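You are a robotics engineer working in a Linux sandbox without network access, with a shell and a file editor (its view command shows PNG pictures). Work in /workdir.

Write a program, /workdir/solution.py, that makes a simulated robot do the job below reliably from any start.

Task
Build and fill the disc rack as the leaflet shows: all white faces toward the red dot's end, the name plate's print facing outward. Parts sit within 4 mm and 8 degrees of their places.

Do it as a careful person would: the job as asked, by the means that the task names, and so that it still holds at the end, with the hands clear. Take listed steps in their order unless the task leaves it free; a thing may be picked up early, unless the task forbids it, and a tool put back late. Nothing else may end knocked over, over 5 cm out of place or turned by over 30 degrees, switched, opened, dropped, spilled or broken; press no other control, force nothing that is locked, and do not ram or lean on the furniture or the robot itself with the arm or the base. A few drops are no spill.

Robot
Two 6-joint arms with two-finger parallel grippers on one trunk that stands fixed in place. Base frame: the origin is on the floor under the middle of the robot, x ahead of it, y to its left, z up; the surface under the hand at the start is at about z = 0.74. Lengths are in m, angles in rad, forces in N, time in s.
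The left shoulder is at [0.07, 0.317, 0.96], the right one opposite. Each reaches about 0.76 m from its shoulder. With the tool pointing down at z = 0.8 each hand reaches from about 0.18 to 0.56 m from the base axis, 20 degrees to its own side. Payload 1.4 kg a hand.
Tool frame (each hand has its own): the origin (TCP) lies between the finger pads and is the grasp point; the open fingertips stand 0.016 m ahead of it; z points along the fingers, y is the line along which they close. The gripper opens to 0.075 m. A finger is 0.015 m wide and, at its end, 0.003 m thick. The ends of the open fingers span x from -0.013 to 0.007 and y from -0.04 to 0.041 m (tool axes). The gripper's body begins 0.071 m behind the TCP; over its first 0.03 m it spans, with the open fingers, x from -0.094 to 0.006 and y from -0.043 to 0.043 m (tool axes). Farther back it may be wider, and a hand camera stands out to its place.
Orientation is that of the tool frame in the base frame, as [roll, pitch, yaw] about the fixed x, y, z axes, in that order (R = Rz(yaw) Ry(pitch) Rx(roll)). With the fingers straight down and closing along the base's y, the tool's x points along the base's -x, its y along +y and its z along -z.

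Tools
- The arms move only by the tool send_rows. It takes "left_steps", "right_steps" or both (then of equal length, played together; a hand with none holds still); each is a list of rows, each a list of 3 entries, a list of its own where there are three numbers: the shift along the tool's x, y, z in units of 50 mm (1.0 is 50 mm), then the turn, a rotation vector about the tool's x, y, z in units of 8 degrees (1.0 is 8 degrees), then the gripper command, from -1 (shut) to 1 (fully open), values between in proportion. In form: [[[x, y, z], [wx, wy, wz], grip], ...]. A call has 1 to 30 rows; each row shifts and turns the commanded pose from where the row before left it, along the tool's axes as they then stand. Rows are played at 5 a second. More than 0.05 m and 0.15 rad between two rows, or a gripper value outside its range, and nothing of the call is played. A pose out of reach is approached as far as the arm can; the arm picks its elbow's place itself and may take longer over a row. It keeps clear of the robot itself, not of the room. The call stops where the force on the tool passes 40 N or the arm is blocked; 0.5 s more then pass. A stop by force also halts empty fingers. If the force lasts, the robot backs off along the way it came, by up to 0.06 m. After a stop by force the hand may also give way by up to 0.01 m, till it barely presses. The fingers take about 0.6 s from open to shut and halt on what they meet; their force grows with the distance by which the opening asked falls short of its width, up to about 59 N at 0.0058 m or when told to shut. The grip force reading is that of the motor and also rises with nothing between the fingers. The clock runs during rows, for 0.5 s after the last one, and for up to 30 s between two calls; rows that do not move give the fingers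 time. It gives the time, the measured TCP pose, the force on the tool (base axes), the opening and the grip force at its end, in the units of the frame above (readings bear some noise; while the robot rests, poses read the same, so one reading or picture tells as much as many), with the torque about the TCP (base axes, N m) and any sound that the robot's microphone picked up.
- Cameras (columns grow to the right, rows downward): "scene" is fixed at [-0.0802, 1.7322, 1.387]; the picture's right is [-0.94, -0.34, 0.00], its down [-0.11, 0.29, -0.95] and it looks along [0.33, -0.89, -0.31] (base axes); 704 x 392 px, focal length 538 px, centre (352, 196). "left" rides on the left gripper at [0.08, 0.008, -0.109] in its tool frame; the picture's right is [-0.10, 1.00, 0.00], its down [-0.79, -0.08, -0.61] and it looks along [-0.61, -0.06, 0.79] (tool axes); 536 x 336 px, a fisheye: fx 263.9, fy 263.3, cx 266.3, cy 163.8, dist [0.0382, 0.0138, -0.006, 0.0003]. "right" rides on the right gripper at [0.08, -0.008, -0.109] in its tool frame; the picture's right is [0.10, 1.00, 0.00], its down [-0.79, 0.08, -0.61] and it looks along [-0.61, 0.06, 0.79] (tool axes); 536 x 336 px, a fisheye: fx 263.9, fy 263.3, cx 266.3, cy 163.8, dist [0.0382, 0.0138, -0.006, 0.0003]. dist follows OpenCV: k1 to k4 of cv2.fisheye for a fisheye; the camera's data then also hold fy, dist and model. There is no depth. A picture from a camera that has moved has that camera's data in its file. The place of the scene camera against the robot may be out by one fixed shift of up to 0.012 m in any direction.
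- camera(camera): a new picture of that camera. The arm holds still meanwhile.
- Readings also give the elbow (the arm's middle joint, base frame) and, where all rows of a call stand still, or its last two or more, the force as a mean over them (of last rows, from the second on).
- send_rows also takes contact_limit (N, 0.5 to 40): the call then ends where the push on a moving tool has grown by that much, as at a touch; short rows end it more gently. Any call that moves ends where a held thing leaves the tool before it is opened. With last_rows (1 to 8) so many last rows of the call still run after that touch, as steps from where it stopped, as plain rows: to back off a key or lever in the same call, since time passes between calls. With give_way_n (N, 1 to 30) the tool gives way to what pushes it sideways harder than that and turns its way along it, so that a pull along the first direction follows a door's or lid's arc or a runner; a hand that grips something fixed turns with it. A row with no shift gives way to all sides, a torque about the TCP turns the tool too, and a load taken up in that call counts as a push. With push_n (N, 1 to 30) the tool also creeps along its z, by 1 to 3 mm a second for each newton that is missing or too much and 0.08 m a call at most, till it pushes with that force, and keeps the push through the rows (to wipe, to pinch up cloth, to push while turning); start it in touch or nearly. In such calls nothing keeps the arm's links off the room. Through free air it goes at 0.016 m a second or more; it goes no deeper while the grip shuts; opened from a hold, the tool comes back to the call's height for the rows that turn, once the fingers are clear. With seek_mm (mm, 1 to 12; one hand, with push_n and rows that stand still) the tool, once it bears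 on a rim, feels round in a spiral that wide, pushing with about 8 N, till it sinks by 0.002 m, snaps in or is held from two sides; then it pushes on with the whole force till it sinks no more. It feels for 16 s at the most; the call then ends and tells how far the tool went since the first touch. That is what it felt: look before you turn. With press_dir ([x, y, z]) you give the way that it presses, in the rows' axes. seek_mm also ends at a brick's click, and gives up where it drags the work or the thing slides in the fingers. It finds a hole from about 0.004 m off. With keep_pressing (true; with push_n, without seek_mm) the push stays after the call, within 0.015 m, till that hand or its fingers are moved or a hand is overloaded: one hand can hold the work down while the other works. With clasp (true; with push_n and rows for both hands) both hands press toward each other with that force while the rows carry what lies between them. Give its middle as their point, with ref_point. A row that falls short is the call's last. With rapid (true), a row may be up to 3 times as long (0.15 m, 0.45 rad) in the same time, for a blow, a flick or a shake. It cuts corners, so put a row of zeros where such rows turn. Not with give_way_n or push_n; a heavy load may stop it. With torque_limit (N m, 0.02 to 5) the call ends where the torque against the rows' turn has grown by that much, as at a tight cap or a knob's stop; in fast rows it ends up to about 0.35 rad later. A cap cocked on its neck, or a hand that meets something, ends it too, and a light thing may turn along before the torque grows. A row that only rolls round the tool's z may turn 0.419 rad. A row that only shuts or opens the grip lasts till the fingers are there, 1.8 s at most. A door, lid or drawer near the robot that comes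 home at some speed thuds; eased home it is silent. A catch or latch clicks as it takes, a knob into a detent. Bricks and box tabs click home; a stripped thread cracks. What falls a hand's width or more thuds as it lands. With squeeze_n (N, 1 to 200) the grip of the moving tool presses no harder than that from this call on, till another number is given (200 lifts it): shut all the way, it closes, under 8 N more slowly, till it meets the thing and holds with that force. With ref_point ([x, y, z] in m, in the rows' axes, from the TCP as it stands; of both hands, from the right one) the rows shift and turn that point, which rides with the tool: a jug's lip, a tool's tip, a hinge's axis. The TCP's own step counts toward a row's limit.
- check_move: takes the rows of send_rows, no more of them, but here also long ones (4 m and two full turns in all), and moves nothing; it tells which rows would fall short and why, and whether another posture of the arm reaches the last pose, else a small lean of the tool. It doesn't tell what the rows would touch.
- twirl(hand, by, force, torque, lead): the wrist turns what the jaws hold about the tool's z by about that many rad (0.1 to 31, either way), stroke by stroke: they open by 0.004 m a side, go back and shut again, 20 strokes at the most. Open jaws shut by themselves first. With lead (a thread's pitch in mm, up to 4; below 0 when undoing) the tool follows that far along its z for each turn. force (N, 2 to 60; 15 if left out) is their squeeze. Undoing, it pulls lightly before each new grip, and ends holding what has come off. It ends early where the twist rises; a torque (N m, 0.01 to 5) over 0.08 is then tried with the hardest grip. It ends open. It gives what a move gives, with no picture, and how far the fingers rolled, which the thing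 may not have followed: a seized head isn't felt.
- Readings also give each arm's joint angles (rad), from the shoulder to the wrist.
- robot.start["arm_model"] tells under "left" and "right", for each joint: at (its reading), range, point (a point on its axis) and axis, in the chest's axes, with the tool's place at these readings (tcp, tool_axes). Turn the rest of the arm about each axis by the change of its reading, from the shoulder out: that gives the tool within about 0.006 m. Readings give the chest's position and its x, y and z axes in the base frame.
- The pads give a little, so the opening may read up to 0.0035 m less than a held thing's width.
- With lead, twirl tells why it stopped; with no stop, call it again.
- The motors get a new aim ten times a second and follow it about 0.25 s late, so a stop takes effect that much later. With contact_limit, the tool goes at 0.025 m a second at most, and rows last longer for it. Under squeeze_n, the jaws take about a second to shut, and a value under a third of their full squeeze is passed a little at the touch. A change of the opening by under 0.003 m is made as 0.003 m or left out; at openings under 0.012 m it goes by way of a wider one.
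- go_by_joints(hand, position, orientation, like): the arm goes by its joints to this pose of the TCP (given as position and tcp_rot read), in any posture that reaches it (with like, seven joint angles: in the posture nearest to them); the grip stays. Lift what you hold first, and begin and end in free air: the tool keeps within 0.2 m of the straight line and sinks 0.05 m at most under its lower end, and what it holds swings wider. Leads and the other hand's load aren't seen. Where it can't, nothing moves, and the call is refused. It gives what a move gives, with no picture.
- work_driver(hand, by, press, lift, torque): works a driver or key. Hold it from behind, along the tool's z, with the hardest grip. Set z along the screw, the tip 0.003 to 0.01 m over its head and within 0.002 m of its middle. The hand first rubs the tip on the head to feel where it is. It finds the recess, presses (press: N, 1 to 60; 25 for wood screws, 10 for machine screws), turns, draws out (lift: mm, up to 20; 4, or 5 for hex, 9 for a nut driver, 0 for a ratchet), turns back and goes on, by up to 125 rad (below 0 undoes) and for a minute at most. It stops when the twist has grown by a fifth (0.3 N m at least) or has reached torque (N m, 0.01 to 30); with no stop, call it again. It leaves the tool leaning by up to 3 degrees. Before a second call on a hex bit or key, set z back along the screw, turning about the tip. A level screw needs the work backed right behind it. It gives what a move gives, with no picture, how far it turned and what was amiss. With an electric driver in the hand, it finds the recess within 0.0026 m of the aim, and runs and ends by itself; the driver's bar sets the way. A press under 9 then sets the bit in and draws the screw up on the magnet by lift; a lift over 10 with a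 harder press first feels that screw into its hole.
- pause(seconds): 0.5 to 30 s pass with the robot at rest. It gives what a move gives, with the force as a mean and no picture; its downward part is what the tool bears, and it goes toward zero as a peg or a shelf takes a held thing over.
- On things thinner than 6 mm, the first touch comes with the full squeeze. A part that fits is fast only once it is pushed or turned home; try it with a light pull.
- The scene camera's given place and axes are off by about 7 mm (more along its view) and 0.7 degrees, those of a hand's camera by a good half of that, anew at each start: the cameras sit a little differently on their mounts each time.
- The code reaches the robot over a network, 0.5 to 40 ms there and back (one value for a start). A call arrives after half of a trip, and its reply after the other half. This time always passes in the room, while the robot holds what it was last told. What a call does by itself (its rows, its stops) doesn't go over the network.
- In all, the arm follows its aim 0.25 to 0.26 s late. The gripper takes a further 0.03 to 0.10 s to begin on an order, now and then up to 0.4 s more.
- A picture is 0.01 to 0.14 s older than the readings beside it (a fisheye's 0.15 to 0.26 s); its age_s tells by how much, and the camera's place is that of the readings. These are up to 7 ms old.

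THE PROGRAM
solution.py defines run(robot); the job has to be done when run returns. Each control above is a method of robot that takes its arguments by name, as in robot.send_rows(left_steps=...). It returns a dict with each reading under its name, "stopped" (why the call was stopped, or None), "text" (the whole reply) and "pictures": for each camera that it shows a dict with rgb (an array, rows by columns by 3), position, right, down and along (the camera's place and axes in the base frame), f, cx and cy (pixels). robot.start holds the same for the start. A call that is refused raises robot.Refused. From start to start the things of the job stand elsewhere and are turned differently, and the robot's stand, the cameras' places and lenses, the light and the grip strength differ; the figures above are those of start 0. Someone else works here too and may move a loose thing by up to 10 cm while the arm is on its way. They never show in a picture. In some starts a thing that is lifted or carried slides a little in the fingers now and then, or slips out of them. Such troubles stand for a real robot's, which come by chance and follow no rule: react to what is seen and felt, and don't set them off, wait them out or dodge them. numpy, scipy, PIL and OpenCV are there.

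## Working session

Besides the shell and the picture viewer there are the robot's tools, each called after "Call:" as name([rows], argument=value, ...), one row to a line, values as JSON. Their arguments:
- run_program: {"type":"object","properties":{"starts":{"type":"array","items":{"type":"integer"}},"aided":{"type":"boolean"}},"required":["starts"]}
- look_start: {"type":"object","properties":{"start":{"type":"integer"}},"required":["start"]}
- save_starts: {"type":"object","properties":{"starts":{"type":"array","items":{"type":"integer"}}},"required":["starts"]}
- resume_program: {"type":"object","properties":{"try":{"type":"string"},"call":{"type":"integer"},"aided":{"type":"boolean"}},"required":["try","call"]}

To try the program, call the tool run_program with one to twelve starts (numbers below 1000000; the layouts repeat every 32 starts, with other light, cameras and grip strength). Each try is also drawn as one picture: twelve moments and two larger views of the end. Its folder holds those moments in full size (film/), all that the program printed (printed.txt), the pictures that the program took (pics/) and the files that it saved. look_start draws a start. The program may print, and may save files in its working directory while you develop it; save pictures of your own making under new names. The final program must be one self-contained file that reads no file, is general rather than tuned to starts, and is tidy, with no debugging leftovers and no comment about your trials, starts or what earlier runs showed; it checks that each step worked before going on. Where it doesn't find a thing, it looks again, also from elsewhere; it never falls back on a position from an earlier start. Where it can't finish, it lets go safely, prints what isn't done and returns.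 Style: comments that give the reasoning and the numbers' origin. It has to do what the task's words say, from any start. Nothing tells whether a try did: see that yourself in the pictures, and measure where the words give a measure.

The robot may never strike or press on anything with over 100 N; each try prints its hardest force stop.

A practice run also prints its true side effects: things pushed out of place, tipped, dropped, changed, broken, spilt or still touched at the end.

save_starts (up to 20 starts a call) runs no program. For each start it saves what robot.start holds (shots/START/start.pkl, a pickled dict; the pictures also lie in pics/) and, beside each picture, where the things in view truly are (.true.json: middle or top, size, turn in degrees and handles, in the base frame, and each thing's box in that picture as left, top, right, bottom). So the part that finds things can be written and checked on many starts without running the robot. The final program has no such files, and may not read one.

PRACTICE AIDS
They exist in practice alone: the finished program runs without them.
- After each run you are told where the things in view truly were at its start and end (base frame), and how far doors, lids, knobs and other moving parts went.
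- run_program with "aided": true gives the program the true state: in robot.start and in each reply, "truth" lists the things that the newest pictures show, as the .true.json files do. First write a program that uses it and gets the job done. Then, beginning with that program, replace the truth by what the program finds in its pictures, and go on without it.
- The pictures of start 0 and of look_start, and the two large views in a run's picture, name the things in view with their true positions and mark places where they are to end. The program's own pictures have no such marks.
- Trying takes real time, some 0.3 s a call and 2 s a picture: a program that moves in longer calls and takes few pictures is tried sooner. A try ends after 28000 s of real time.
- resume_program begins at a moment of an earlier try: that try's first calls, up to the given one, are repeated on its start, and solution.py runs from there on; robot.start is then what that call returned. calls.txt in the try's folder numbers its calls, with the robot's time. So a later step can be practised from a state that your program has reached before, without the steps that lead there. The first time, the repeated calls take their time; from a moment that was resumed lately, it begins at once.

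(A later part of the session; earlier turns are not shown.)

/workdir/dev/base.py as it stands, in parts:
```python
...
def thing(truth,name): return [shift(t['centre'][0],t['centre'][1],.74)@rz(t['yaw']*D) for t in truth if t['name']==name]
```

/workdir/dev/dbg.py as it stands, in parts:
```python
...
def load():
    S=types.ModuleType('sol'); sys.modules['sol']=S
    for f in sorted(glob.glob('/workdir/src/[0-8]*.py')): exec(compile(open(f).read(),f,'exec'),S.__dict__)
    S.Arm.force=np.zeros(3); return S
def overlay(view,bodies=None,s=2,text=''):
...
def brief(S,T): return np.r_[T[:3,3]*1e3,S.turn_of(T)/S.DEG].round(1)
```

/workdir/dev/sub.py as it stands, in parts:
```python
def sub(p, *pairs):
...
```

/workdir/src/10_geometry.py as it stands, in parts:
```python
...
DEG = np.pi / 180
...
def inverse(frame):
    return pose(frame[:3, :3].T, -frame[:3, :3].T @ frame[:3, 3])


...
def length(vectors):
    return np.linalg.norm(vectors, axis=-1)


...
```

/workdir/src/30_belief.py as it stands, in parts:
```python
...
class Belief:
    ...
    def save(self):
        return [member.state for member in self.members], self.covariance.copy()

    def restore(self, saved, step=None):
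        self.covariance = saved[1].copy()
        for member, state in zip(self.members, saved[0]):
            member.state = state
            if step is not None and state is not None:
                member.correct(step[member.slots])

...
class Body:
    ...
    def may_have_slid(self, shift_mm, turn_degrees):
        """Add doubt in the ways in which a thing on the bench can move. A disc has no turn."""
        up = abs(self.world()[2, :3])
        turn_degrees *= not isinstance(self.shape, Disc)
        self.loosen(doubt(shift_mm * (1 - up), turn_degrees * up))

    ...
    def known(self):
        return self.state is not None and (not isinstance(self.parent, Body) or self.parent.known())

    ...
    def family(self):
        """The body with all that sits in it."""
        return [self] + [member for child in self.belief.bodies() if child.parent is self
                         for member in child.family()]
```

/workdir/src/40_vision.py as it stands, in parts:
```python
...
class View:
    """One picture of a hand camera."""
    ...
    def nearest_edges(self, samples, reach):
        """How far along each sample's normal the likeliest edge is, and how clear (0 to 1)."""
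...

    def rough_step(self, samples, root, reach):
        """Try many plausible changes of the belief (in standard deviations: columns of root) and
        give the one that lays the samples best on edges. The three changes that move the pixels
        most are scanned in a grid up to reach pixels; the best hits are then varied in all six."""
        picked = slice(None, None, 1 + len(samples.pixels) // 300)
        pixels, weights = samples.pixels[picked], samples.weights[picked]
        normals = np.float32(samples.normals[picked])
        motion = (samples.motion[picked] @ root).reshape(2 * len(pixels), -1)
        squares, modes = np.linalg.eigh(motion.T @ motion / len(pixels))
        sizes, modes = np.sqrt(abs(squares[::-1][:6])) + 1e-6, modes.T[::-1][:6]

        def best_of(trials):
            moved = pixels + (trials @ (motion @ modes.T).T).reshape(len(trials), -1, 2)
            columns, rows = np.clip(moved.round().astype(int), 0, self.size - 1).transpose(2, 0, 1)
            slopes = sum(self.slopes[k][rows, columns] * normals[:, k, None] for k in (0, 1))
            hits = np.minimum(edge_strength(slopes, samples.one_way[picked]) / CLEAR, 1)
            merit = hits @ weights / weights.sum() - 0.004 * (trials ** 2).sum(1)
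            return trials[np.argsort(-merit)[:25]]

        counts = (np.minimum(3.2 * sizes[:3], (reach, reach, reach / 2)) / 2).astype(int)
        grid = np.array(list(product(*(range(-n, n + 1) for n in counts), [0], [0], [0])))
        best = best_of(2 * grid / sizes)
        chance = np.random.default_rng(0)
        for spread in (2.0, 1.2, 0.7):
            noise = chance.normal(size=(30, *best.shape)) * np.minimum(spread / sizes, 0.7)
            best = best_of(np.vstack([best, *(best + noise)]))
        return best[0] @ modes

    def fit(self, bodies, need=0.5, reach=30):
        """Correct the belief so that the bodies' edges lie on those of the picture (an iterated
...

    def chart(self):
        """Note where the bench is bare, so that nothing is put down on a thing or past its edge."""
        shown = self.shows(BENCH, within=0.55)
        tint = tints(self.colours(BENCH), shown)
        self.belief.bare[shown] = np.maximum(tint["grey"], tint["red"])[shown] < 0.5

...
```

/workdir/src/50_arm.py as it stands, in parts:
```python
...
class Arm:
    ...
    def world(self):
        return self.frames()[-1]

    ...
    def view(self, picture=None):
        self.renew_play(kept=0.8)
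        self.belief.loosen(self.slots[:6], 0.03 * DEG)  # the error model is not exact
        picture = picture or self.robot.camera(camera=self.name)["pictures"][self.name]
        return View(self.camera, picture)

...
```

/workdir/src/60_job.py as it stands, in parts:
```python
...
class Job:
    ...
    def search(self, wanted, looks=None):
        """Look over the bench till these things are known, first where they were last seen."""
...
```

View /workdir/v/m.png

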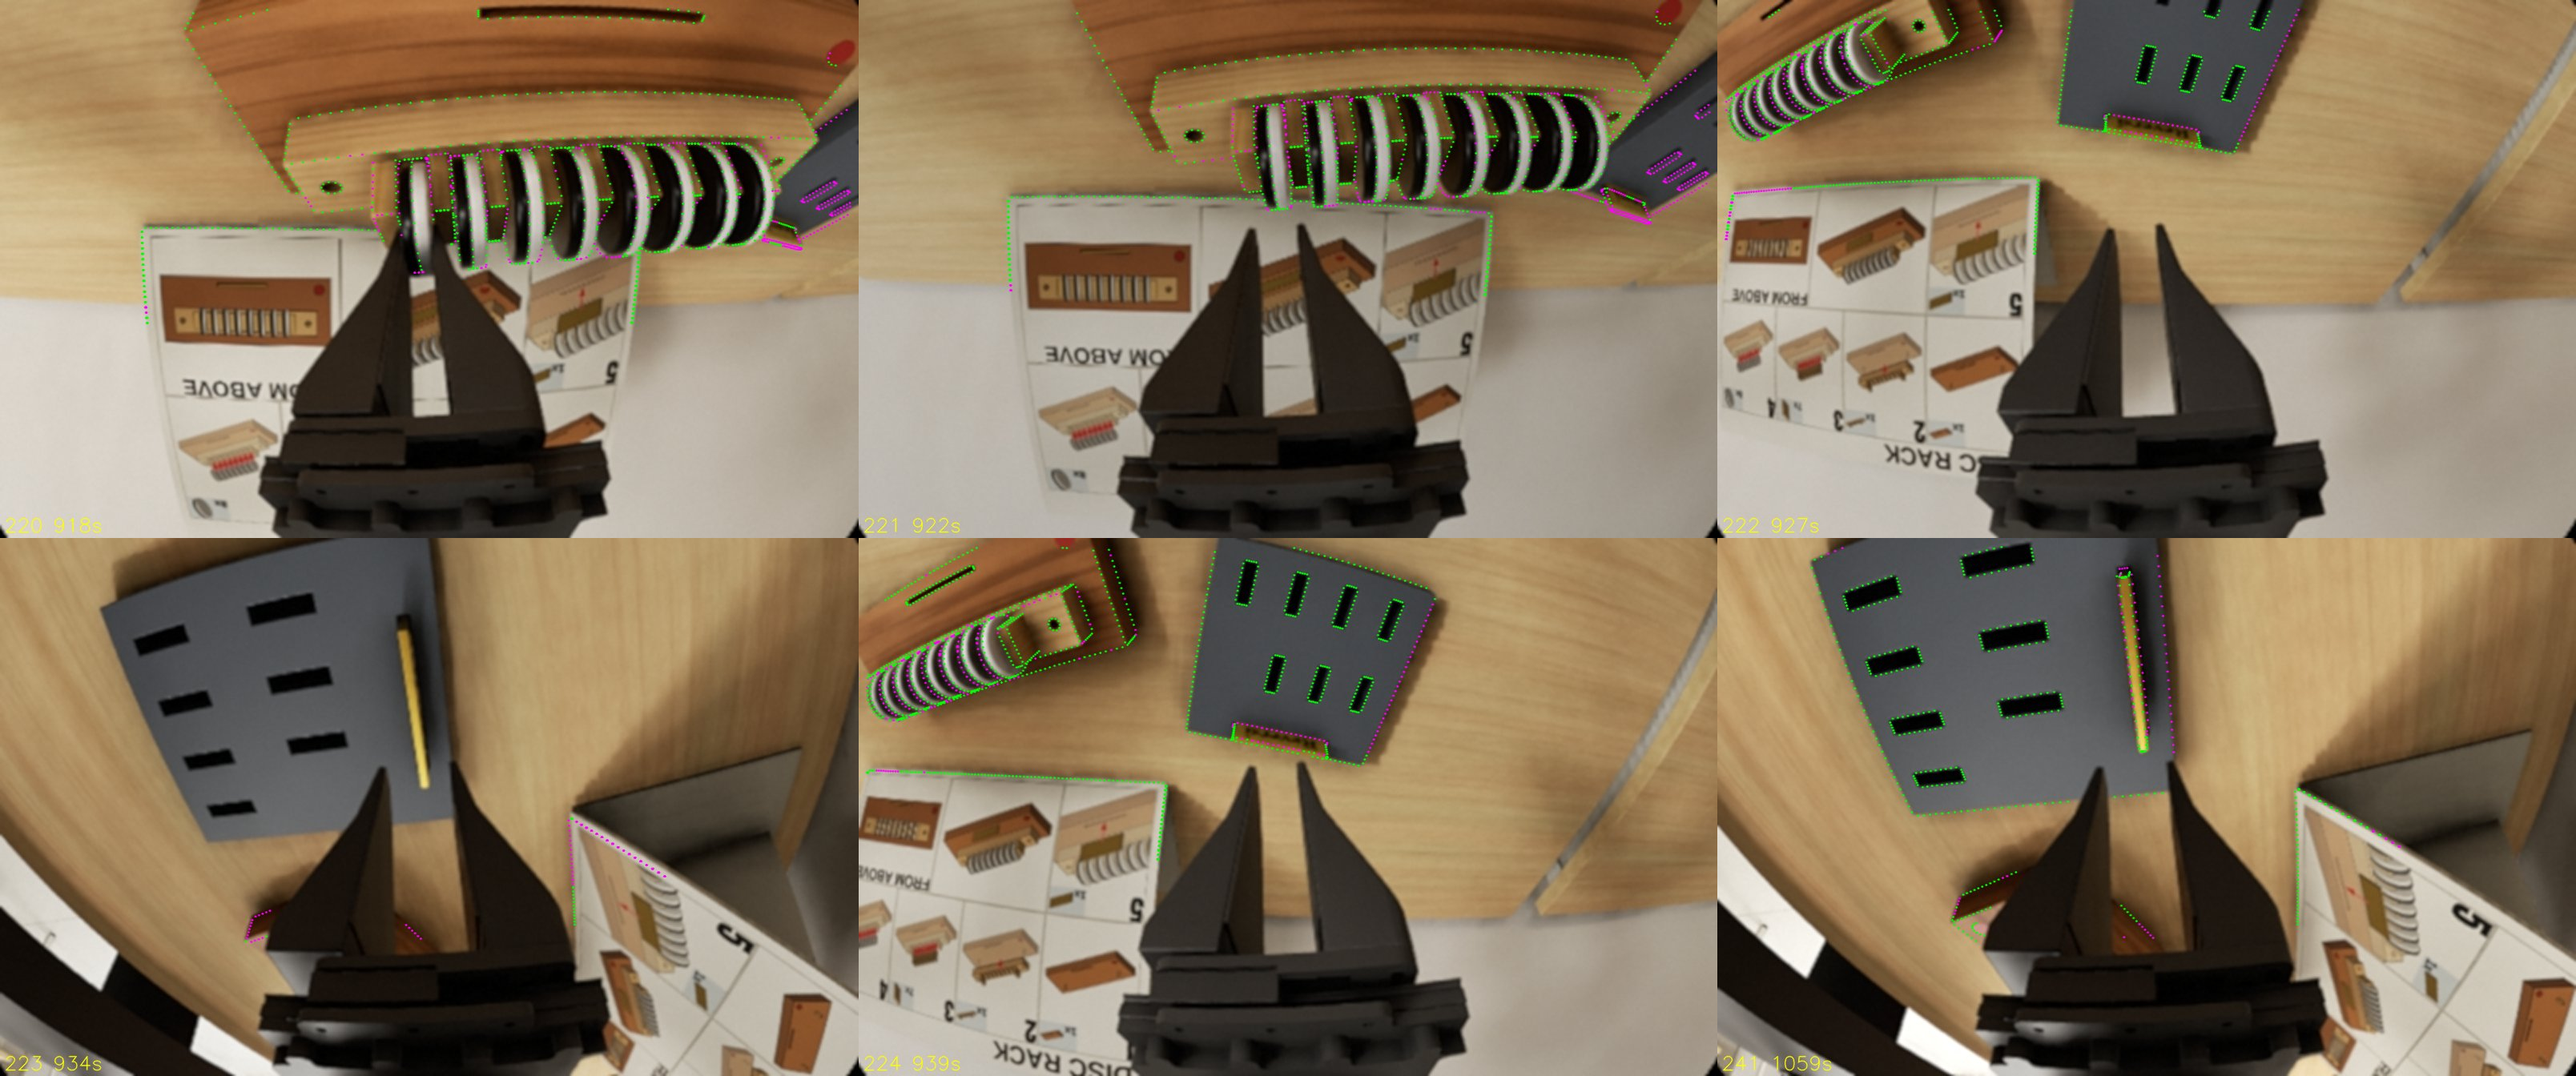

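```bash
cd /workdir; cat src/90_dev.py src/30_belief.py; cat src/50_arm.py; ls dev; cat dev/rs.py
```

```text
# ---- development hooks
import sys, os, time, pickle, traceback
sys.path.insert(0, '/workdir/dev')
import dbg
_S = SimpleNamespace(turn_of=turn_of, DEG=DEG)
_G = SimpleNamespace(n=0, view=None, t=0.0, calls=0, log=None, fits=[])
def NOTE(*a):
    f = lambda x: (dbg.brief(_S, x) if x.shape == (4, 4) else x.round(2)) if isinstance(x, np.ndarray) else round(float(x), 2) if isinstance(x, float) else x
    if _G.log: print(f'{_G.t:.0f}s c{_G.calls} p{_G.n}', *map(f, a), ' '.join(_G.fits), file=_G.log, flush=True)
    _G.fits = []
def _flush():
    if _G.view is not None:
        cv2.imwrite(f'ov/{_G.n:03d}.jpg', dbg.overlay(_G.view, text=f'{_G.n} {_G.t:.0f}s'), [1, 85]); _G.view = None
_init = Job.__init__
def _i(self, robot):
    _G.job = self; _init(self, robot); self.belief.job = self
Job.__init__ = _i
_read = Arm.read
def _r(self, reply):
    _read(self, reply); self.force = np.array(reply[self.name + "_force"])
Arm.read = _r
_view, _send, _fit, _run = Arm.view, Arm.send, View.fit, run
def _v(self, picture=None, **k):
    _flush(); _G.calls += picture is None
    if picture is None:
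        r = self.robot.camera(camera=self.name); picture = r['pictures'][self.name]; picture['truth'] = r.get('truth')
    v = _view(self, picture, **k); _G.n += 1; _G.view = v
    pickle.dump((self, v.picture), open(f'ov/{_G.n:03d}.pkl', 'wb')); return v
def _s(self, rows, **k):
    _flush(); r = _send(self, rows, **k); _G.t = r['time_s']; _G.calls += (len(rows) + 29) // 30
    print(f'{_G.t:.1f} c{_G.calls}', self.name, len(rows), k, dbg.brief(_S, self.reading)[:3], (self.joints / DEG).round(1), self.force, round(self.opening * 1e3, 1), file=_G.moves, flush=True)
    if r['stopped']: NOTE('STOPPED', r['stopped'])
    return r
def _f(self, bodies, *a, **k):
    r = _fit(self, bodies, *a, **k); _G.fits.append(f'{bodies[0].name[:3]}:{r:.2f}'); return r
Arm.__getstate__ = lambda s: {k: v for k, v in s.__dict__.items() if k != 'robot'}
def run(robot):
    import types
    m = types.ModuleType('sol'); m.__dict__.update(globals()); sys.modules['sol'] = m
    for c in list(globals().values()):
        if isinstance(c, type) and c.__module__ == Setback.__module__ and c is not Setback: c.__module__ = 'sol'
    Arm.view, Arm.send, View.fit = _v, _s, _f
    os.makedirs('ov', exist_ok=True); _G.log = open('log.txt', 'w'); _G.moves = open('moves.txt', 'w'); t = time.time()
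    try: _run(robot)
    except Exception: NOTE(traceback.format_exc()); print(traceback.format_exc().splitlines()[-1])
    _flush(); print(f'robot {_G.t:.0f}s, real {time.time() - t:.0f}s, cpu {time.process_time():.0f}s, {_G.n} pictures')
# ---------------------------------------------------------------------------------------------
# What is believed: the places of all things and the errors of the arms, with one covariance
# ---------------------------------------------------------------------------------------------

def doubt(shifts, turns):
    """Standard deviations of a pose along and about its own axes, from mm and degrees."""
    return np.r_[np.ones(3) * shifts * MM, np.ones(3) * turns * DEG]


# The bench ahead of the robot, in cells that are small enough for a disc to cover several.
CELL = 0.02
BENCH = np.dstack([*np.mgrid[:40, -40:40] * CELL, np.full((40, 80), TABLE)])


class Belief:
    """Its members are bodies and arms. Each owns some slots of the covariance, and has a state
    and a method that corrects this state by a step in those slots."""

    def __init__(self):
        self.members = []
        self.covariance = np.zeros((0, 0))
        self.bare = np.zeros(BENCH.shape[:2], bool)  # where plain wood was seen last

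    def enrol(self, member, count):
        member.belief = self
        member.slots = len(self.covariance) + np.arange(count)
        self.covariance = np.pad(self.covariance, (0, count))
        self.members.append(member)

    def loosen(self, slots, deviations, kept=1.0):
        """Keep this share of the slots' old errors, and add new ones."""
        self.covariance[:, slots] *= kept
        self.covariance.T[:, slots] *= kept
        self.covariance[slots, slots] += np.square(deviations)

    def save(self):
        return [member.state for member in self.members], self.covariance.copy()

    def restore(self, saved, step=None):
        self.covariance = saved[1].copy()
        for member, state in zip(self.members, saved[0]):
            member.state = state
            if step is not None and state is not None:
                member.correct(step[member.slots])

    def bodies(self):
        return [m for m in self.members if isinstance(m, Body) and m.known()]

    def gaps(self, points, ignore):
        """How far each point is from the nearest known thing, up to 4 cm."""
        return np.min([body.shape.gaps(apply(inverse(body.world()), points))
                       for body in self.bodies() if body not in ignore], 0)

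    def unhidden(self, points, eye, ignore=()):
        """Which points no known thing hides from the eye."""
        shown = np.ones(len(points), bool)
        for body in self.bodies():
            into = inverse(body.world())
            local, local_eye = apply(into, points), apply(into, eye)
            for solid in body.shape.solids * (body not in ignore):
                if solid.heights(local_eye).max() > 8 * MM:  # else it is the camera's own housing
                    shown[shown] = ~solid.hides(local[shown], local_eye, body.shape.grown * MM)
        return shown


class Body:
    """A rigid thing. Its state is its pose in its parent (an arm, a body, or None for the room),
    or None while it is lost. Its sockets are the places (parent and pose) in which it may sit."""

    def __init__(self, belief, name, shape):
        self.name, self.shape = name, shape
        self.parent = self.state = self.last_seen = None
        self.sockets, self.fallen = [], False
        belief.enrol(self, 6)

    def put(self, parent, state, deviations=0.0):
        self.parent, self.state = parent, state
        self.belief.loosen(self.slots, deviations, kept=0.0)

    def lose(self):
        self.last_seen = self.world()
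        self.put(None, None)

    def loosen(self, deviations):
        self.belief.loosen(self.slots, deviations)

    def may_have_slid(self, shift_mm, turn_degrees):
        """Add doubt in the ways in which a thing on the bench can move. A disc has no turn."""
        up = abs(self.world()[2, :3])
        turn_degrees *= not isinstance(self.shape, Disc)
        self.loosen(doubt(shift_mm * (1 - up), turn_degrees * up))

    def correct(self, step):
        self.state = self.state @ shift(*step[:3]) @ turn(step[3:])

    def known(self):
        return self.state is not None and (not isinstance(self.parent, Body) or self.parent.known())

    def loose(self):
        return self.known() and self.parent is None

    def world(self):
        return self.state if self.parent is None else self.parent.world() @ self.state

    def twists(self):
        """How each slot of the belief moves the body: speed at the base's origin, then spin."""
        axes, origin = np.hsplit(self.world()[:3], [3])
        twists = self.parent.twists() if self.parent else np.zeros((6, len(self.belief.covariance)))
        twists[:, self.slots] = np.block([[axes, np.cross(origin, axes, axis=0)], [0 * axes, axes]])
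        return twists

    def root(self):
        """The thing on the bench in which the body sits, or the body itself."""
        return self.parent.root() if isinstance(self.parent, Body) else self

    def family(self):
        """The body with all that sits in it."""
        return [self] + [member for child in self.belief.bodies() if child.parent is self
                         for member in child.family()]


# ---------------------------------------------------------------------------------------------
# Moving
# ---------------------------------------------------------------------------------------------

WIDEST = 0.075  # the gripper's full opening
# How the true arm differs from its readings, as fitted to pictures of things at rest (which it
# explains to 1 mm): each joint has a fixed offset and a play that is new after every move, and the
# wrist sags under the hand's weight (rad for each metre of lever). With the hand pointing down
# 0.35 m ahead of the foot, the offsets only turn the hand, as if the foot had shifted against them.
JOINT_OFFSET = np.array([0.6, 0.6, 0.8, 3.5, 2, 2.5]) * DEG
JOINT_PLAY = np.array([0.15, 0.15, 0.15, 0.2, 0.2, 0.25]) * DEG
WRIST_SAG = 0.08
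FOOT_AT_EASE = np.array([-0.35, 0, 0.1])
FOOT_SHIFTS = -joint_twists(chain(FOOT_AT_EASE, joints_for(FOOT_AT_EASE, hand_at(0 * Z))))[:3]


class Arm:
    """One arm with its hand and camera. All poses that it takes and gives are true ones, as far
    as they are known. Its state is the offsets, the play, the sag and a free shift of the foot."""

    def __init__(self, robot, belief, name):
        self.robot, self.name = robot, name
        self.side = 1 if name == "left" else -1
        self.base = np.array([0.06, 0.3 * self.side, 0.96])
        belief.enrol(self, 16)
        self.forget_errors()
        # The mean of the mounts that the robot reports; its description gives the scatter.
        right, along = np.array([[-0.0983, 0.9952, 0.001], [-0.6093, -0.0606, 0.7906]])
        right, along = right * (self.side, 1, self.side), along * (1, self.side, 1)
        axes = Rotation.from_matrix(np.c_[right, np.cross(along, right), along]).as_matrix()
        self.camera = Body(belief, name + " camera", Shape())
        self.camera.put(self, pose(axes, (0.08, 0.0078 * self.side, -0.1097)), doubt(4, 0.3))
        self.hand = Body(belief, name + " hand", None)
        self.hand.put(self, shift())
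        self.joints, self.strain = np.zeros(6), np.zeros(3)
        self.failures = []  # the poses in which a step failed
        self.read(robot.start)
        self.asked_opening = self.opening

    def forget_errors(self):
        self.state = np.r_[np.zeros(12), WRIST_SAG, np.zeros(3)]
        deviations = np.r_[JOINT_OFFSET, JOINT_PLAY, 0.03, [3 * MM] * 3]
        self.belief.loosen(self.slots, deviations, kept=0.0)

    def read(self, reply):
        self.reading = pose(Rotation.from_euler("xyz", reply[self.name + "_tcp_rot"]).as_matrix(),
                            reply[self.name + "_position"])
        joints = joints_for(self.base, self.reading)
        self.renew_play(kept=np.exp(-abs(joints - self.joints) / (5 * DEG)))
        self.joints = joints
        self.opening = reply[self.name + "_opening"]
        self.hand.shape = Hand(self.opening)

    def renew_play(self, kept):
        self.state = self.state * np.r_[np.ones(6), np.ones(6) * kept, np.ones(4)]
        self.belief.loosen(self.slots[6:12], JOINT_PLAY * np.sqrt(1 - kept ** 2), kept)

    def correct(self, step):
        self.state = self.state + step

    @staticmethod
    def lever(joints):
        """How far out from the wrist's pitch joint the hand's weight hangs."""
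        return np.sin(joints[1:4].sum()) * (WRIST + 0.06 * np.cos(joints[4]))

    def errors(self, joints):
        sag = self.state[12] * self.lever(joints)
        return self.state[:6] + self.state[6:12] + (0, 0, 0, sag, 0, 0)

    def foot(self):
        return self.base + FOOT_SHIFTS @ self.state[:6] + self.state[13:]

    def frames(self):
        return chain(self.foot(), self.joints + self.errors(self.joints))

    def world(self):
        return self.frames()[-1]

    def twists(self):
        joints, foot = joint_twists(self.frames()), np.eye(6, 3)
        twists = np.zeros((6, len(self.belief.covariance)))
        twists[:, self.slots] = np.c_[joints + foot @ FOOT_SHIFTS, joints,
                                      joints[:, 3] * self.lever(self.joints), foot]
        return twists

    def load(self):
        """The part in the fingers, if any."""
        held = [body for body in self.belief.bodies() if body.parent is self]
        return next((body for body in held if body not in (self.camera, self.hand)), None)

    def view(self, picture=None):
        self.renew_play(kept=0.8)
        self.belief.loosen(self.slots[:6], 0.03 * DEG)  # the error model is not exact
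        picture = picture or self.robot.camera(camera=self.name)["pictures"][self.name]
        return View(self.camera, picture)

    # -- what the arm can do

    def slack(self, tool):
        """How far the joint that is nearest to its limit stays from it; below 0 out of reach."""
        joints = joints_for(self.foot(), tool)
        joints = joints - self.errors(joints)
        return min((joints - JOINT_MIN).min(), (JOINT_MAX - joints).min())

    def posture(self, tool):
        """The true joint angles that come nearest to this pose."""
        joints = joints_for(self.foot(), tool, bent=JOINT_MIN[2] + self.errors(self.joints)[2])
        return np.clip(joints, JOINT_MIN + self.errors(joints), JOINT_MAX + self.errors(joints))

    def reading_for(self, tool):
        """The pose that the robot will report when the tool is truly in this one."""
        joints = self.posture(tool)
        return chain(self.base, joints - self.errors(joints))[-1]

    def clearance(self, tools, opening, ignore=(), load=None):
        """The least room that the hand has to spare in each of these poses."""
        hand = Hand(opening)
        points, margins = hand.points, hand.margins()
        if load:
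            points = np.vstack([points, apply(load.state, load.shape.points)])
            margins = np.r_[margins, np.zeros(len(load.shape.points))]
        points = np.array([apply(tool, points) for tool in tools])
        gaps = self.belief.gaps(points, ignore=[self.hand, self.load(), *ignore])
        room = (np.minimum(gaps, points[..., 2] - TABLE) - margins).min(1)
        # The robot halts the hand before its shelf by the readings, which may be 2 cm out.
        for index in np.flatnonzero(points[..., 0].min(1) < 0.22):
            as_read = apply(self.reading_for(tools[index]), hand.points)
            room[index] = min(room[index], Shelf().gaps(as_read).min() - 4 * MM)
        return room

    # -- moves

    def send(self, rows):
        grip = min(2 * self.asked_opening / WIDEST - 1, 1.0)
        rows = [[list(row[:3, 3] / 0.05), list(turn_of(row) / (8 * DEG)), grip] for row in rows]
        for first in range(0, len(rows), 30):
            try:
                reply = self.robot.send_rows(**{self.name + "_steps": rows[first:first + 30]})
            except self.robot.Refused as refusal:
                raise Setback(f"a move was refused ({refusal})") from refusal
            for member in self.belief.members:
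                if isinstance(member, Arm):
                    member.read(reply)
            if reply["stopped"]:
                break
        return reply

    def move(self, *goals, stride=0.035, opening=None, rest=0):
        """Go straight through the goals. The rows are reckoned from where the arm is read to be,
        while they act on what it was last told, so each move also makes up for the last one's lag.
        Against a hindrance these lags would add up to a hard push. So their sum, the strain, is
        cut back to the 6 mm that the joints' friction can call for."""
        if opening is not None:
            self.asked_opening = opening
        excess = self.strain * max(0, 1 - 6 * MM / (length(self.strain) + 1e-9))
        start, last, rows = self.reading, shift(*excess) @ self.reading, []
        for goal in goals or [self.world()]:
            aim = self.reading_for(goal)
            way = inverse(last) @ aim
            count = 1 + int(max(length(way[:3, 3]) / stride, length(turn_of(way)) / 0.145))
            stations = [blend(last, aim, k / count) for k in range(count + 1)]
            rows += [inverse(a) @ b for a, b in zip(stations, stations[1:])]
            last = aim
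        stopped = self.send(rows + [shift()] * rest)["stopped"]
        # The lag after a long way is the arm's sag, not strain. A stop leaves none of either.
        kept = 0.0 if stopped else np.exp(-(length((self.reading - start)[:3, 3]) / 0.05) ** 2)
        self.strain = kept * (self.strain - excess + (last - self.reading)[:3, 3])
        held = [body for body in self.belief.bodies() if isinstance(body.parent, Arm)]
        for part in held:
            if isinstance(part, Part) and part.parent.opening < part.grip.width / 3:
                part.lose()
                part.fallen = True
                raise Setback(f"the {part.name} has slipped out of the fingers")
        if stopped:
            raise Setback(stopped)

    def settle(self, goal, within):
        """Friction leaves the arm some millimetres off, so ask again for what is missing. The
        still rows let it come to rest for the next picture, which is 0.25 s old."""
        for _ in range(2):
            self.move(goal, stride=0.015, rest=1)
            if apart(self.world(), goal) < within:
                break

    def rise(self, height):
        self.move(shift(z=height) @ self.world(), stride=0.012)

    def route(self, goal):
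        """Poses that lead to the goal: up, over by turning all joints evenly (which stays within
        their ranges), and down. It is the lowest one with 15 mm to spare, else the freest.
        Beside the shelf the way up has to slant forward."""
        start, best = self.world(), (-np.inf, None)
        opening = max(self.opening, self.asked_opening)
        enough = min(0.015, *self.clearance([start, goal], opening, load=self.load())) - 1 * MM
        heights = sorted(product((0, 0.04, 0.09, 0.15), repeat=2), key=sum)
        for up, lifts in product((Z, Z + X / 2), heights):
            first = self.posture(shift(*up * lifts[0]) @ start)
            last = self.posture(shift(*up * lifts[1]) @ goal)
            count = 2 + int(max(length(last - first) / 0.12, length((goal - start)[:3, 3]) / 0.03))
            poses = [chain(self.foot(), joints)[-1] for joints in np.linspace(first, last, count)]
            room = self.clearance(poses, opening, load=self.load()).min()
            if room > best[0]:
                best = room, poses[lifts[0] == 0:] + [goal] * (lifts[1] > 0)
            if room >= enough:
                break
        return best[1]

    def travel(self, goal, opening=None):
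        if opening is not None:
            self.asked_opening = opening
        self.move(*self.route(goal), stride=0.045, rest=1)


__pycache__
armst.py
base.py
bel.py
cov.py
d1.py
dbg.py
discs.pkl
dry.py
dry2.sh
em.py
em2.py
f.sh
f1.py
f2.pkl
f2.py
g1.pkl
g1.py
g2.py
g3.py
g3_16.pkl
g3_17.pkl
g3_2.pkl
g3_21.pkl
g4.py
g4_16.pkl
g4_17.pkl
g4_2.pkl
g4_21.pkl
g5.py
g6.py
g7.py
g8.py
held.py
hp.py
kd.py
l1.py
lay.py
lay2.py
lg.sh
lw.py
mont.py
ov.py
pg.py
pg2.py
r1.py
raw.py
reach.py
rs.py
same.py
seq.py
stat.py
sub.py
t1.py
t10.py
t11.py
t12.py
t13.py
t14.py
t2.py
t3.py
t4.py
t5.py
t6.py
t7.py
t8.py
t9.py
tr.py
tr2.py
vis0.py
"""replay the opening stock pictures of runs through the present code"""
from dbg import *
S=load(); from sol import *
import glob,re
S.NOTE=lambda *a:GONE.append(a[1]) if a[0]=='GONE' else 0
for pre in sys.argv[1:]:
  for d in sorted(glob.glob(f'/workdir/runs/{pre}*')):
    GONE=[]; s=int(d.split('start')[1])%32; ns=[]
    for l in open(d+'/log.txt'):
        if 'stock' in l: ns.append(int(l.split()[2][1:]))
        elif 'GONE' not in l: break
    arm,pic=pickle.load(open(f'{d}/ov/003.pkl','rb')); old=arm.belief.job
    st=pickle.load(open(f'/workdir/shots/{s}/start.pkl','rb'))
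    def rep(j): return {k:v for a in j.arms for k,v in {a.name+'_tcp_rot':Rotation.from_matrix(a.reading[:3,:3]).as_euler('xyz'),a.name+'_position':a.reading[:3,3],a.name+'_opening':a.opening,a.name+'_force':a.force}.items()}
    st['pictures']={h:pickle.load(open(f'{d}/ov/00{k}.pkl','rb'))[1] for k,h in((1,'left'),(2,'right'))}
    job=Job(SimpleNamespace(start=st)); t=time.time(); lf=None
    for n in ns:
        arm,pic=pickle.load(open(f'{d}/ov/{n:03d}.pkl','rb'))
        for a in job.arms: a.read(rep(arm.belief.job))
        a=getattr(job,arm.name); v=a.view(pic); v.fit([a.hand]); job.take_stock(v)
        if lf is None and job.leaflet.known(): lf=n
    tr=truth(s); e=[]
    for nm,b in(('rack plinth',job.plinth),('rack rail',job.rail),('name plate',job.plate)):
        c=[t['centre'][:2] for t in tr if t['name']==nm][0]; e.append(length(b.world()[:2,3]-c)*1e3 if b.known() else -1)
    D=[b.world()[:2,3] for b in job.discs if b.known()]
    e.append(max(min(length(np.array(D)-t['centre'][:2])) for t in tr if t['name']=='show disc')*1e3)
    print(d[14:],len(ns),np.round(e).astype(int),len(D),'swing',[round(float(a.state[0]/DEG),1) for a in job.arms],'leaf',lf,brief(S,job.leaflet.world())[[0,1,5]].round() if lf else '',*GONE,'%.0fs'%(time.time()-t))
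```

```bash
cd /workdir/dev; cat dbg.py | head -60; cat > h1.py <<'E'
from dbg import *
S=load(); from sol import *
d='/workdir/runs/'+sys.argv[1]; name=sys.argv[2]
def rep(j): return {k:v for a in j.arms for k,v in {a.name+'_tcp_rot':Rotation.from_matrix(a.reading[:3,:3]).as_euler('xyz'),a.name+'_position':a.reading[:3,3],a.name+'_opening':a.opening,a.name+'_force':a.force}.items()}
ims=[]
for n in map(int,sys.argv[3:]):
    a0,_=pickle.load(open(f'{d}/ov/{n-1:03d}.pkl','rb')); 
    a1,pic=pickle.load(open(f'{d}/ov/{n:03d}.pkl','rb'))
    job=a1.belief.job; v=View(a1.camera,pic); b=getattr(job,name)
    print(n,'joints',(a1.joints/DEG).round(0),'state',(a1.state[:12]/DEG).round(2),(np.sqrt(np.diag(job.belief.covariance))[a1.slots[:6]]/DEG).round(2))
    ims.append(overlay(v,text=str(n)))
    s0=job.belief.save()
    for sl in ((0.7,0.2),(8,3),(20,6)):
        job.belief.restore(s0); b.may_have_slid(*sl); w=b.world()
        r=v.fit(b.family(),need=0.01); print('  ',sl,round(r,2),brief(S,inverse(w)@b.world()))
        if sl[0]<10: ims.append(overlay(v,text=str(sl)))
cv2.imwrite('/workdir/v/m.png',np.vstack([np.hstack(ims[i:i+3]) for i in range(0,len(ims),3)]))
E
python3 h1.py 030_start241 holder 223 241
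```

```text
"""development helpers: load src parts, overlays"""
import glob, pickle, json, types, sys, os, time
os.environ.setdefault('OMP_NUM_THREADS','1')
import numpy as np, cv2
np.set_printoptions(precision=3,suppress=True,linewidth=170)
def load():
    S=types.ModuleType('sol'); sys.modules['sol']=S
    for f in sorted(glob.glob('/workdir/src/[0-8]*.py')): exec(compile(open(f).read(),f,'exec'),S.__dict__)
    S.Arm.force=np.zeros(3); return S
def overlay(view,bodies=None,s=2,text=''):
    im=cv2.resize(view.picture['rgb'][:,:,::-1],None,fx=s,fy=s,interpolation=cv2.INTER_CUBIC).copy()
    for b in bodies or [b for b in view.belief.bodies() if type(b.shape).__name__ not in('Shape','Hand','Shelf')]:
        m=view.samples([b])
        if not len(m.pixels): continue
        o,c=view.nearest_edges(m,2)
        for u,w,r in zip(m.pixels,c,o): cv2.circle(im,tuple(((u+.5)*s*16-8).astype(int)),int(6*s),(0,255,0) if w>0 and abs(r)<1 else (255,0,255),-1,cv2.LINE_AA,4)
    cv2.putText(im,text,(5,im.shape[0]-8),0,.4*s,(0,255,255),1,cv2.LINE_AA)
    return im
def mont(ims,n,f='/workdir/v/m.png',s=1):
    ims=[cv2.resize(i,None,fx=s,fy=s,interpolation=cv2.INTER_AREA) for i in ims]
    while len(ims)%n: ims.append(ims[0]*0)
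    cv2.imwrite(f,np.vstack([np.hstack(ims[i:i+n]) for i in range(0,len(ims),n)]))
def truth(s):
    th={}
    for f in glob.glob(f'/workdir/shots/{s}/pics/*.true.json'):
        for t in json.load(open(f))['things']: th[(t['name'],tuple(t['centre']))]=t
    return list(th.values())
def brief(S,T): return np.r_[T[:3,3]*1e3,S.turn_of(T)/S.DEG].round(1)
223 joints [  4.  56.  43.  81.   1. 101.] state [-0.23 -0.04  0.53 -1.59  0.01  2.59  0.03 -0.   -0.    0.1  -0.07  0.  ] [0.33 0.23 0.28 0.26 0.13 0.18]
   (0.7, 0.2) 0.48 [-1.4  1.8 -0.   0.  -0.  -0.1]
   (8, 3) 0.48 [-3.1  3.9  0.   0.  -0.  -0.1]
   (20, 6) 0.48 [-3.1  3.9  0.   0.  -0.  -0.1]
241 joints [ 1. 55. 45. 81.  0. 97.] state [ 0.02  0.06 -0.14 -1.11  0.01  3.16 -0.01  0.    0.01  0.   -0.02 -0.  ] [0.6  0.52 0.76 0.89 0.17 0.49]
   (0.7, 0.2) 0.76 [-0.1  1.8  0.   0.   0.   0. ]
   (8, 3) 0.46 [ 0.1  7.3  0.  -0.  -0.  -0.5]
   (20, 6) 0.47 [ 0.1  7.5  0.  -0.  -0.  -0.5]
```

View /workdir/v/m.png

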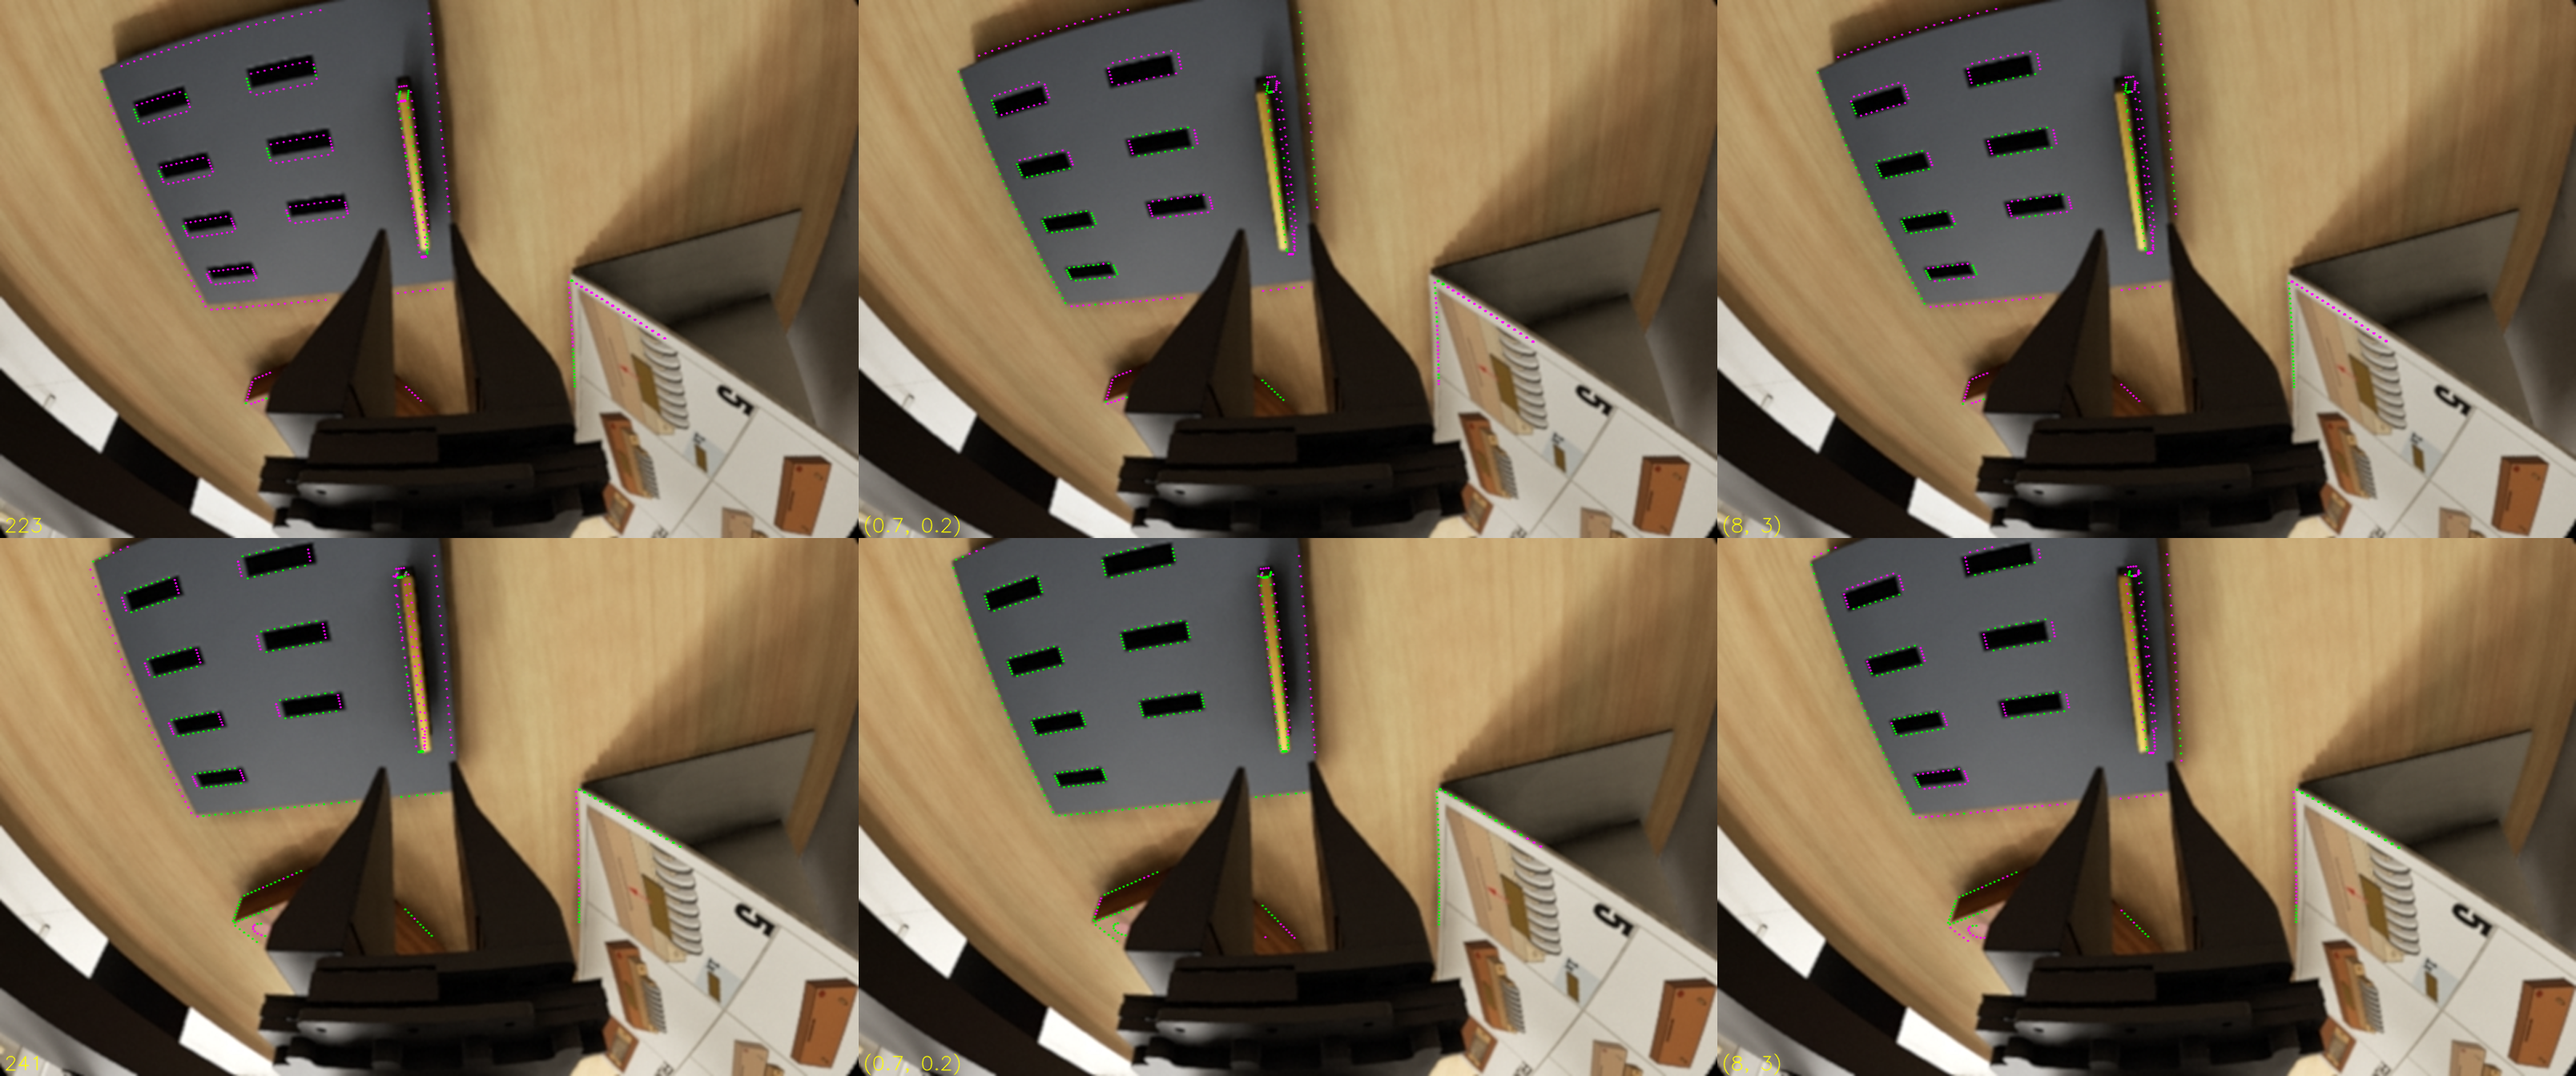

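```bash
cd /workdir; cp -r src src_030; cd dev; cat sub.py; head -20 ../src/10_geometry.py; cat > e1.py <<'E'
from sub import sub
sub('src/40_vision.py',
('    def rough_step(self, samples, root, reach):', '        picked = slice('),
'''    def rough_steps(self, samples, root, reach):
        """Try many plausible changes of the belief (in standard deviations: columns of root) and
        give the one that lays the samples best on edges, then the best that is 2 pixels from it,
        and so on. The three changes that move the pixels most are scanned in a grid up to reach
        pixels; the best hits are then varied in all six."""
''')
E
grep -n "rough_step\|\.fit(" ../src/*.py
```

```text
def sub(p, *pairs):
    p='/workdir/'+p; s=open(p).read()
    for a,b in zip(pairs[::2],pairs[1::2]):
        if isinstance(a,tuple):
            assert s.count(a[0])==1,(p,a[0],s.count(a[0]))
            i=s.index(a[0]); j=s.index(a[1],i) if a[1] else len(s); s=s[:i]+b+s[j:]
        else:
            assert s.count(a)==1,(p,a,s.count(a)); s=s.replace(a,b)
    open(p,'w').write(s)
"""Build and fill the disc rack in the leaflet's order: rail, dividers, discs, name plate.

The parts fit with about a millimetre of play, while the arms' readings are out by several
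millimetres and degrees. So every grasp and every insertion is aimed through the hand camera:
edge models of the parts are fitted to the picture, and one Kalman filter turns these fits into
the places of the parts and the errors of the arms. The last millimetre is found by touch.

Poses are 4 x 4 matrices. Lengths are in metres and angles in radians, unless written with MM
or DEG. The parts' sizes were measured in hand camera pictures.
"""
from functools import cached_property
from itertools import compress, product
from types import SimpleNamespace

import cv2
import numpy as np
from scipy.spatial import ConvexHull
from scipy.spatial.transform import Rotation

MM = 1e-3
../src/40_vision.py:113:    def rough_step(self, samples, root, reach):
../src/40_vision.py:154:                step = self.rough_step(samples, root, reach)
../src/40_vision.py:287:            support = self.fit(body.family(), need=body.shape.proof, reach=12)
../src/60_job.py:65:        view.fit(parent.root().family())
../src/60_job.py:66:        view.fit([part], need=0.1)
../src/60_job.py:115:            arm.view(robot.start["pictures"][arm.name]).fit([arm.hand])
../src/60_job.py:146:            view.fit([arm.hand])
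../src/60_job.py:156:            view.fit([member for thing in loose for member in thing.family()], reach=45)
../src/60_job.py:160:                if not view.fit(thing.family(), need=0.55) and view.overlooks(thing):
../src/60_job.py:207:            seen = view.fit([root], need=0.45)  # the other hand hides much of it
../src/60_job.py:212:            seen, at_rest = view.fit(root.family(), need), self.belief.save()
../src/60_job.py:216:                if view.fit(root.family(), need=max(0.62, seen + 0.1)):
../src/60_job.py:230:        firm, as_gripped = view.fit([part], need=0.1), self.belief.save()
../src/60_job.py:233:        if firm < 0.72 and view.fit([part], need=max(0.6, firm + 0.18)):
```

```bash
cd /workdir/dev; cat > e1.py <<'E'
from sub import sub
sub('src/10_geometry.py','import compress, product','import compress, islice, product')
sub('src/40_vision.py',
('    def rough_step(self, samples, root, reach):', '        picked = slice('),
'''    def rough_steps(self, samples, root, reach):
        """Try many plausible changes of the belief (in standard deviations: columns of root). Give
        the one that lays the samples best on edges, then the best that is 2 pixels from it, and so
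        on. The three changes that move the pixels most are scanned in a grid up to reach pixels;
        the best hits are then varied in all six."""
''',
'''            return trials[np.argsort(-merit)[:25]]
''','''            merit -= sum(length((trials - step) * sizes) < 2 for step in given)
            return trials[np.argsort(-merit)[:25]]
''',
('        best = best_of(2 * grid / sizes)','    def chart(self):'),
'''        chance, given = np.random.default_rng(0), []
        while True:
            best = best_of(2 * grid / sizes)
            for spread in (2.0, 1.2, 0.7):
                noise = chance.normal(size=(30, *best.shape)) * np.minimum(spread / sizes, 0.7)
                best = best_of(np.vstack([best, *(best + noise)]))
            given.append(best[0])
            yield best[0] @ modes

    def refine(self, bodies, prior, root, step):
        """An iterated Kalman update of the prior, begun at this step. Gives the bodies' support."""
        for radius in (4, 3, 2, 2):
            self.belief.restore(prior, root @ step)
            samples = self.samples(bodies)
            if samples.weights.sum() < 5:
                return 0.0
            offsets, clarity = self.nearest_edges(samples, radius)
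            effect = np.einsum("ni,nij->nj", samples.normals, samples.motion) @ root
            wanted = offsets + effect @ step
            # An edge is found to half a pixel. The models' own errors don't average out,
            # so a picture counts as 100 samples at most.
            trust = clarity * samples.weights * min(1, 100 / samples.weights.sum()) / 0.5 ** 2
            for _ in range(4):
                weights = trust / (1 + ((wanted - effect @ step) / (0.3 * radius)) ** 2)
                information = np.eye(len(step)) + effect.T @ (effect * weights[:, None])
                step = np.linalg.solve(information, effect.T @ (weights * wanted))
        self.belief.restore(prior, root @ step)
        self.belief.covariance = root @ np.linalg.solve(information, root.T)
        return self.support(bodies)

    def fit(self, bodies, need=0.5, reach=30, tries=1):
        """Correct the belief so that the bodies' edges lie on those of the picture. Gives their
        support; under need, nothing changes and it gives 0. A shadow's rim can outdo the true edge
        beside it, so a match under two thirds may be followed by more tries."""
        prior, samples = self.belief.save(), self.samples(bodies)
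        if samples.weights.sum() < 5:
            return 0.0
        values, vectors = np.linalg.eigh(self.belief.covariance)
        root = (vectors * np.sqrt(abs(values)))[:, values > 1e-14]
        best, outcome = 0.0, prior
        for step in islice(self.rough_steps(samples, root, reach), tries):
            support = self.refine(bodies, prior, root, step)
            if support >= max(need, best + 0.05):
                best, outcome = support, self.belief.save()
            if support > 2 / 3:
                break
        self.belief.restore(outcome)
        return best

''')
sub('src/60_job.py',
'view.fit(parent.root().family())','view.fit(parent.root().family(), tries=3)',
'if not view.fit(thing.family(), need=0.55) and','if not view.fit(thing.family(), need=0.55, tries=3) and',
'seen = view.fit([root], need=0.45)  #','seen = view.fit([root], need=0.45, tries=3)  #',
'view.fit(root.family(), need), self','view.fit(root.family(), need, tries=3), self')
E
python3 e1.py; cat > h2.py <<'E'
"""replay weak sights with 1 and 3 tries"""
from dbg import *
S=load(); from sol import *
import re
from multiprocessing import Pool
def one(a):
    d,n,key,l=a
    a1,pic=pickle.load(open(f'{d}/ov/{n:03d}.pkl','rb')); job=a1.belief.job; v=View(a1.camera,pic)
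    if key=='dis':
        m=re.search(r'disc no. (\d)',l)
        if not m: return
        b=job.discs[int(m[1])-1]
    else: b={'pli':job.plinth,'hol':job.holder,'rai':job.rail,'nam':job.plate}.get(key)
    if b is None or not b.known(): return
    if b.parent is None: b.may_have_slid(.7,.2)
    s0=job.belief.save(); out=[]
    for t in (1,3):
        job.belief.restore(s0); r=v.fit(b.family(),need=.1,tries=t); out.append((r,inverse(a1.world())@b.world()))
    return f'{d[14:]} p{n} {l.split()[3]} {b.name} {"held" if b.parent else ""} {out[0][0]:.2f} -> {out[1][0]:.2f}', out[1][0]>out[0][0], brief(S,inverse(out[0][1])@out[1][1])
J=[]
for pre in sys.argv[1:]:
  for d in sorted(glob.glob(f'/workdir/runs/{pre}*')):
    for l in open(d+'/log.txt'):
        if re.search(r' (aim|SETBACK|SEATED|A|B|C|R) ',l):
            m=re.search(r'(\w\w\w):(\d\.\d\d)',l)
            if m and float(m[2])<.665: J.append((d,int(l.split()[2][1:]),m[1],l))
print(len(J))
for r in Pool(4).imap(one,J):
    if r and (r[1] or 'SETBACK' in r[0]): print(r[0],r[2])
E
time python3 h2.py 029 030
```

```text
37
029_start200 p197 aim disc no. 7 held 0.64 -> 0.75 [-0.   1.5 -1.  -0.  -0.1 -0.3]
029_start212 p150 aim disc no. 1 held 0.61 -> 0.67 [ 0.   0.5 -0.5  0.1 -0.1 -0. ]
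030_start225 p6 SETBACK rail  0.00 -> 0.00 [0. 0. 0. 0. 0. 0.]
030_start241 p136 aim disc no. 7 held 0.59 -> 0.64 [-0.1 -3.1  1.8 -0.4  0.3 -0. ]
030_start241 p223 SETBACK holder  0.48 -> 0.71 [ 2.5 -4.6 -6.  -0.8 -0.5  0.3]
030_start241 p225 SETBACK holder  0.48 -> 0.71 [ 2.4 -4.5 -5.8 -0.7 -0.4  0.2]
030_start241 p227 SETBACK holder  0.50 -> 0.71 [ 2.6 -4.5 -5.9 -0.8 -0.5  0.2]
030_start241 p229 SETBACK holder  0.49 -> 0.70 [ 3.  -4.8 -6.5 -0.9 -0.5  0.4]
030_start241 p231 SETBACK holder  0.48 -> 0.70 [ 2.7 -4.7 -6.2 -0.8 -0.4  0.3]
030_start241 p233 SETBACK holder  0.51 -> 0.70 [ 3.  -4.8 -6.5 -0.9 -0.4  0.2]
030_start241 p237 SETBACK holder  0.48 -> 0.72 [ 2.2 -4.5 -5.7 -0.6 -0.4  0.2]
030_start241 p239 SETBACK holder  0.49 -> 0.70 [ 2.9 -4.8 -6.3 -0.8 -0.4  0.3]
real	0m11.922s
user	0m22.248s
sys	0m0.582s
```

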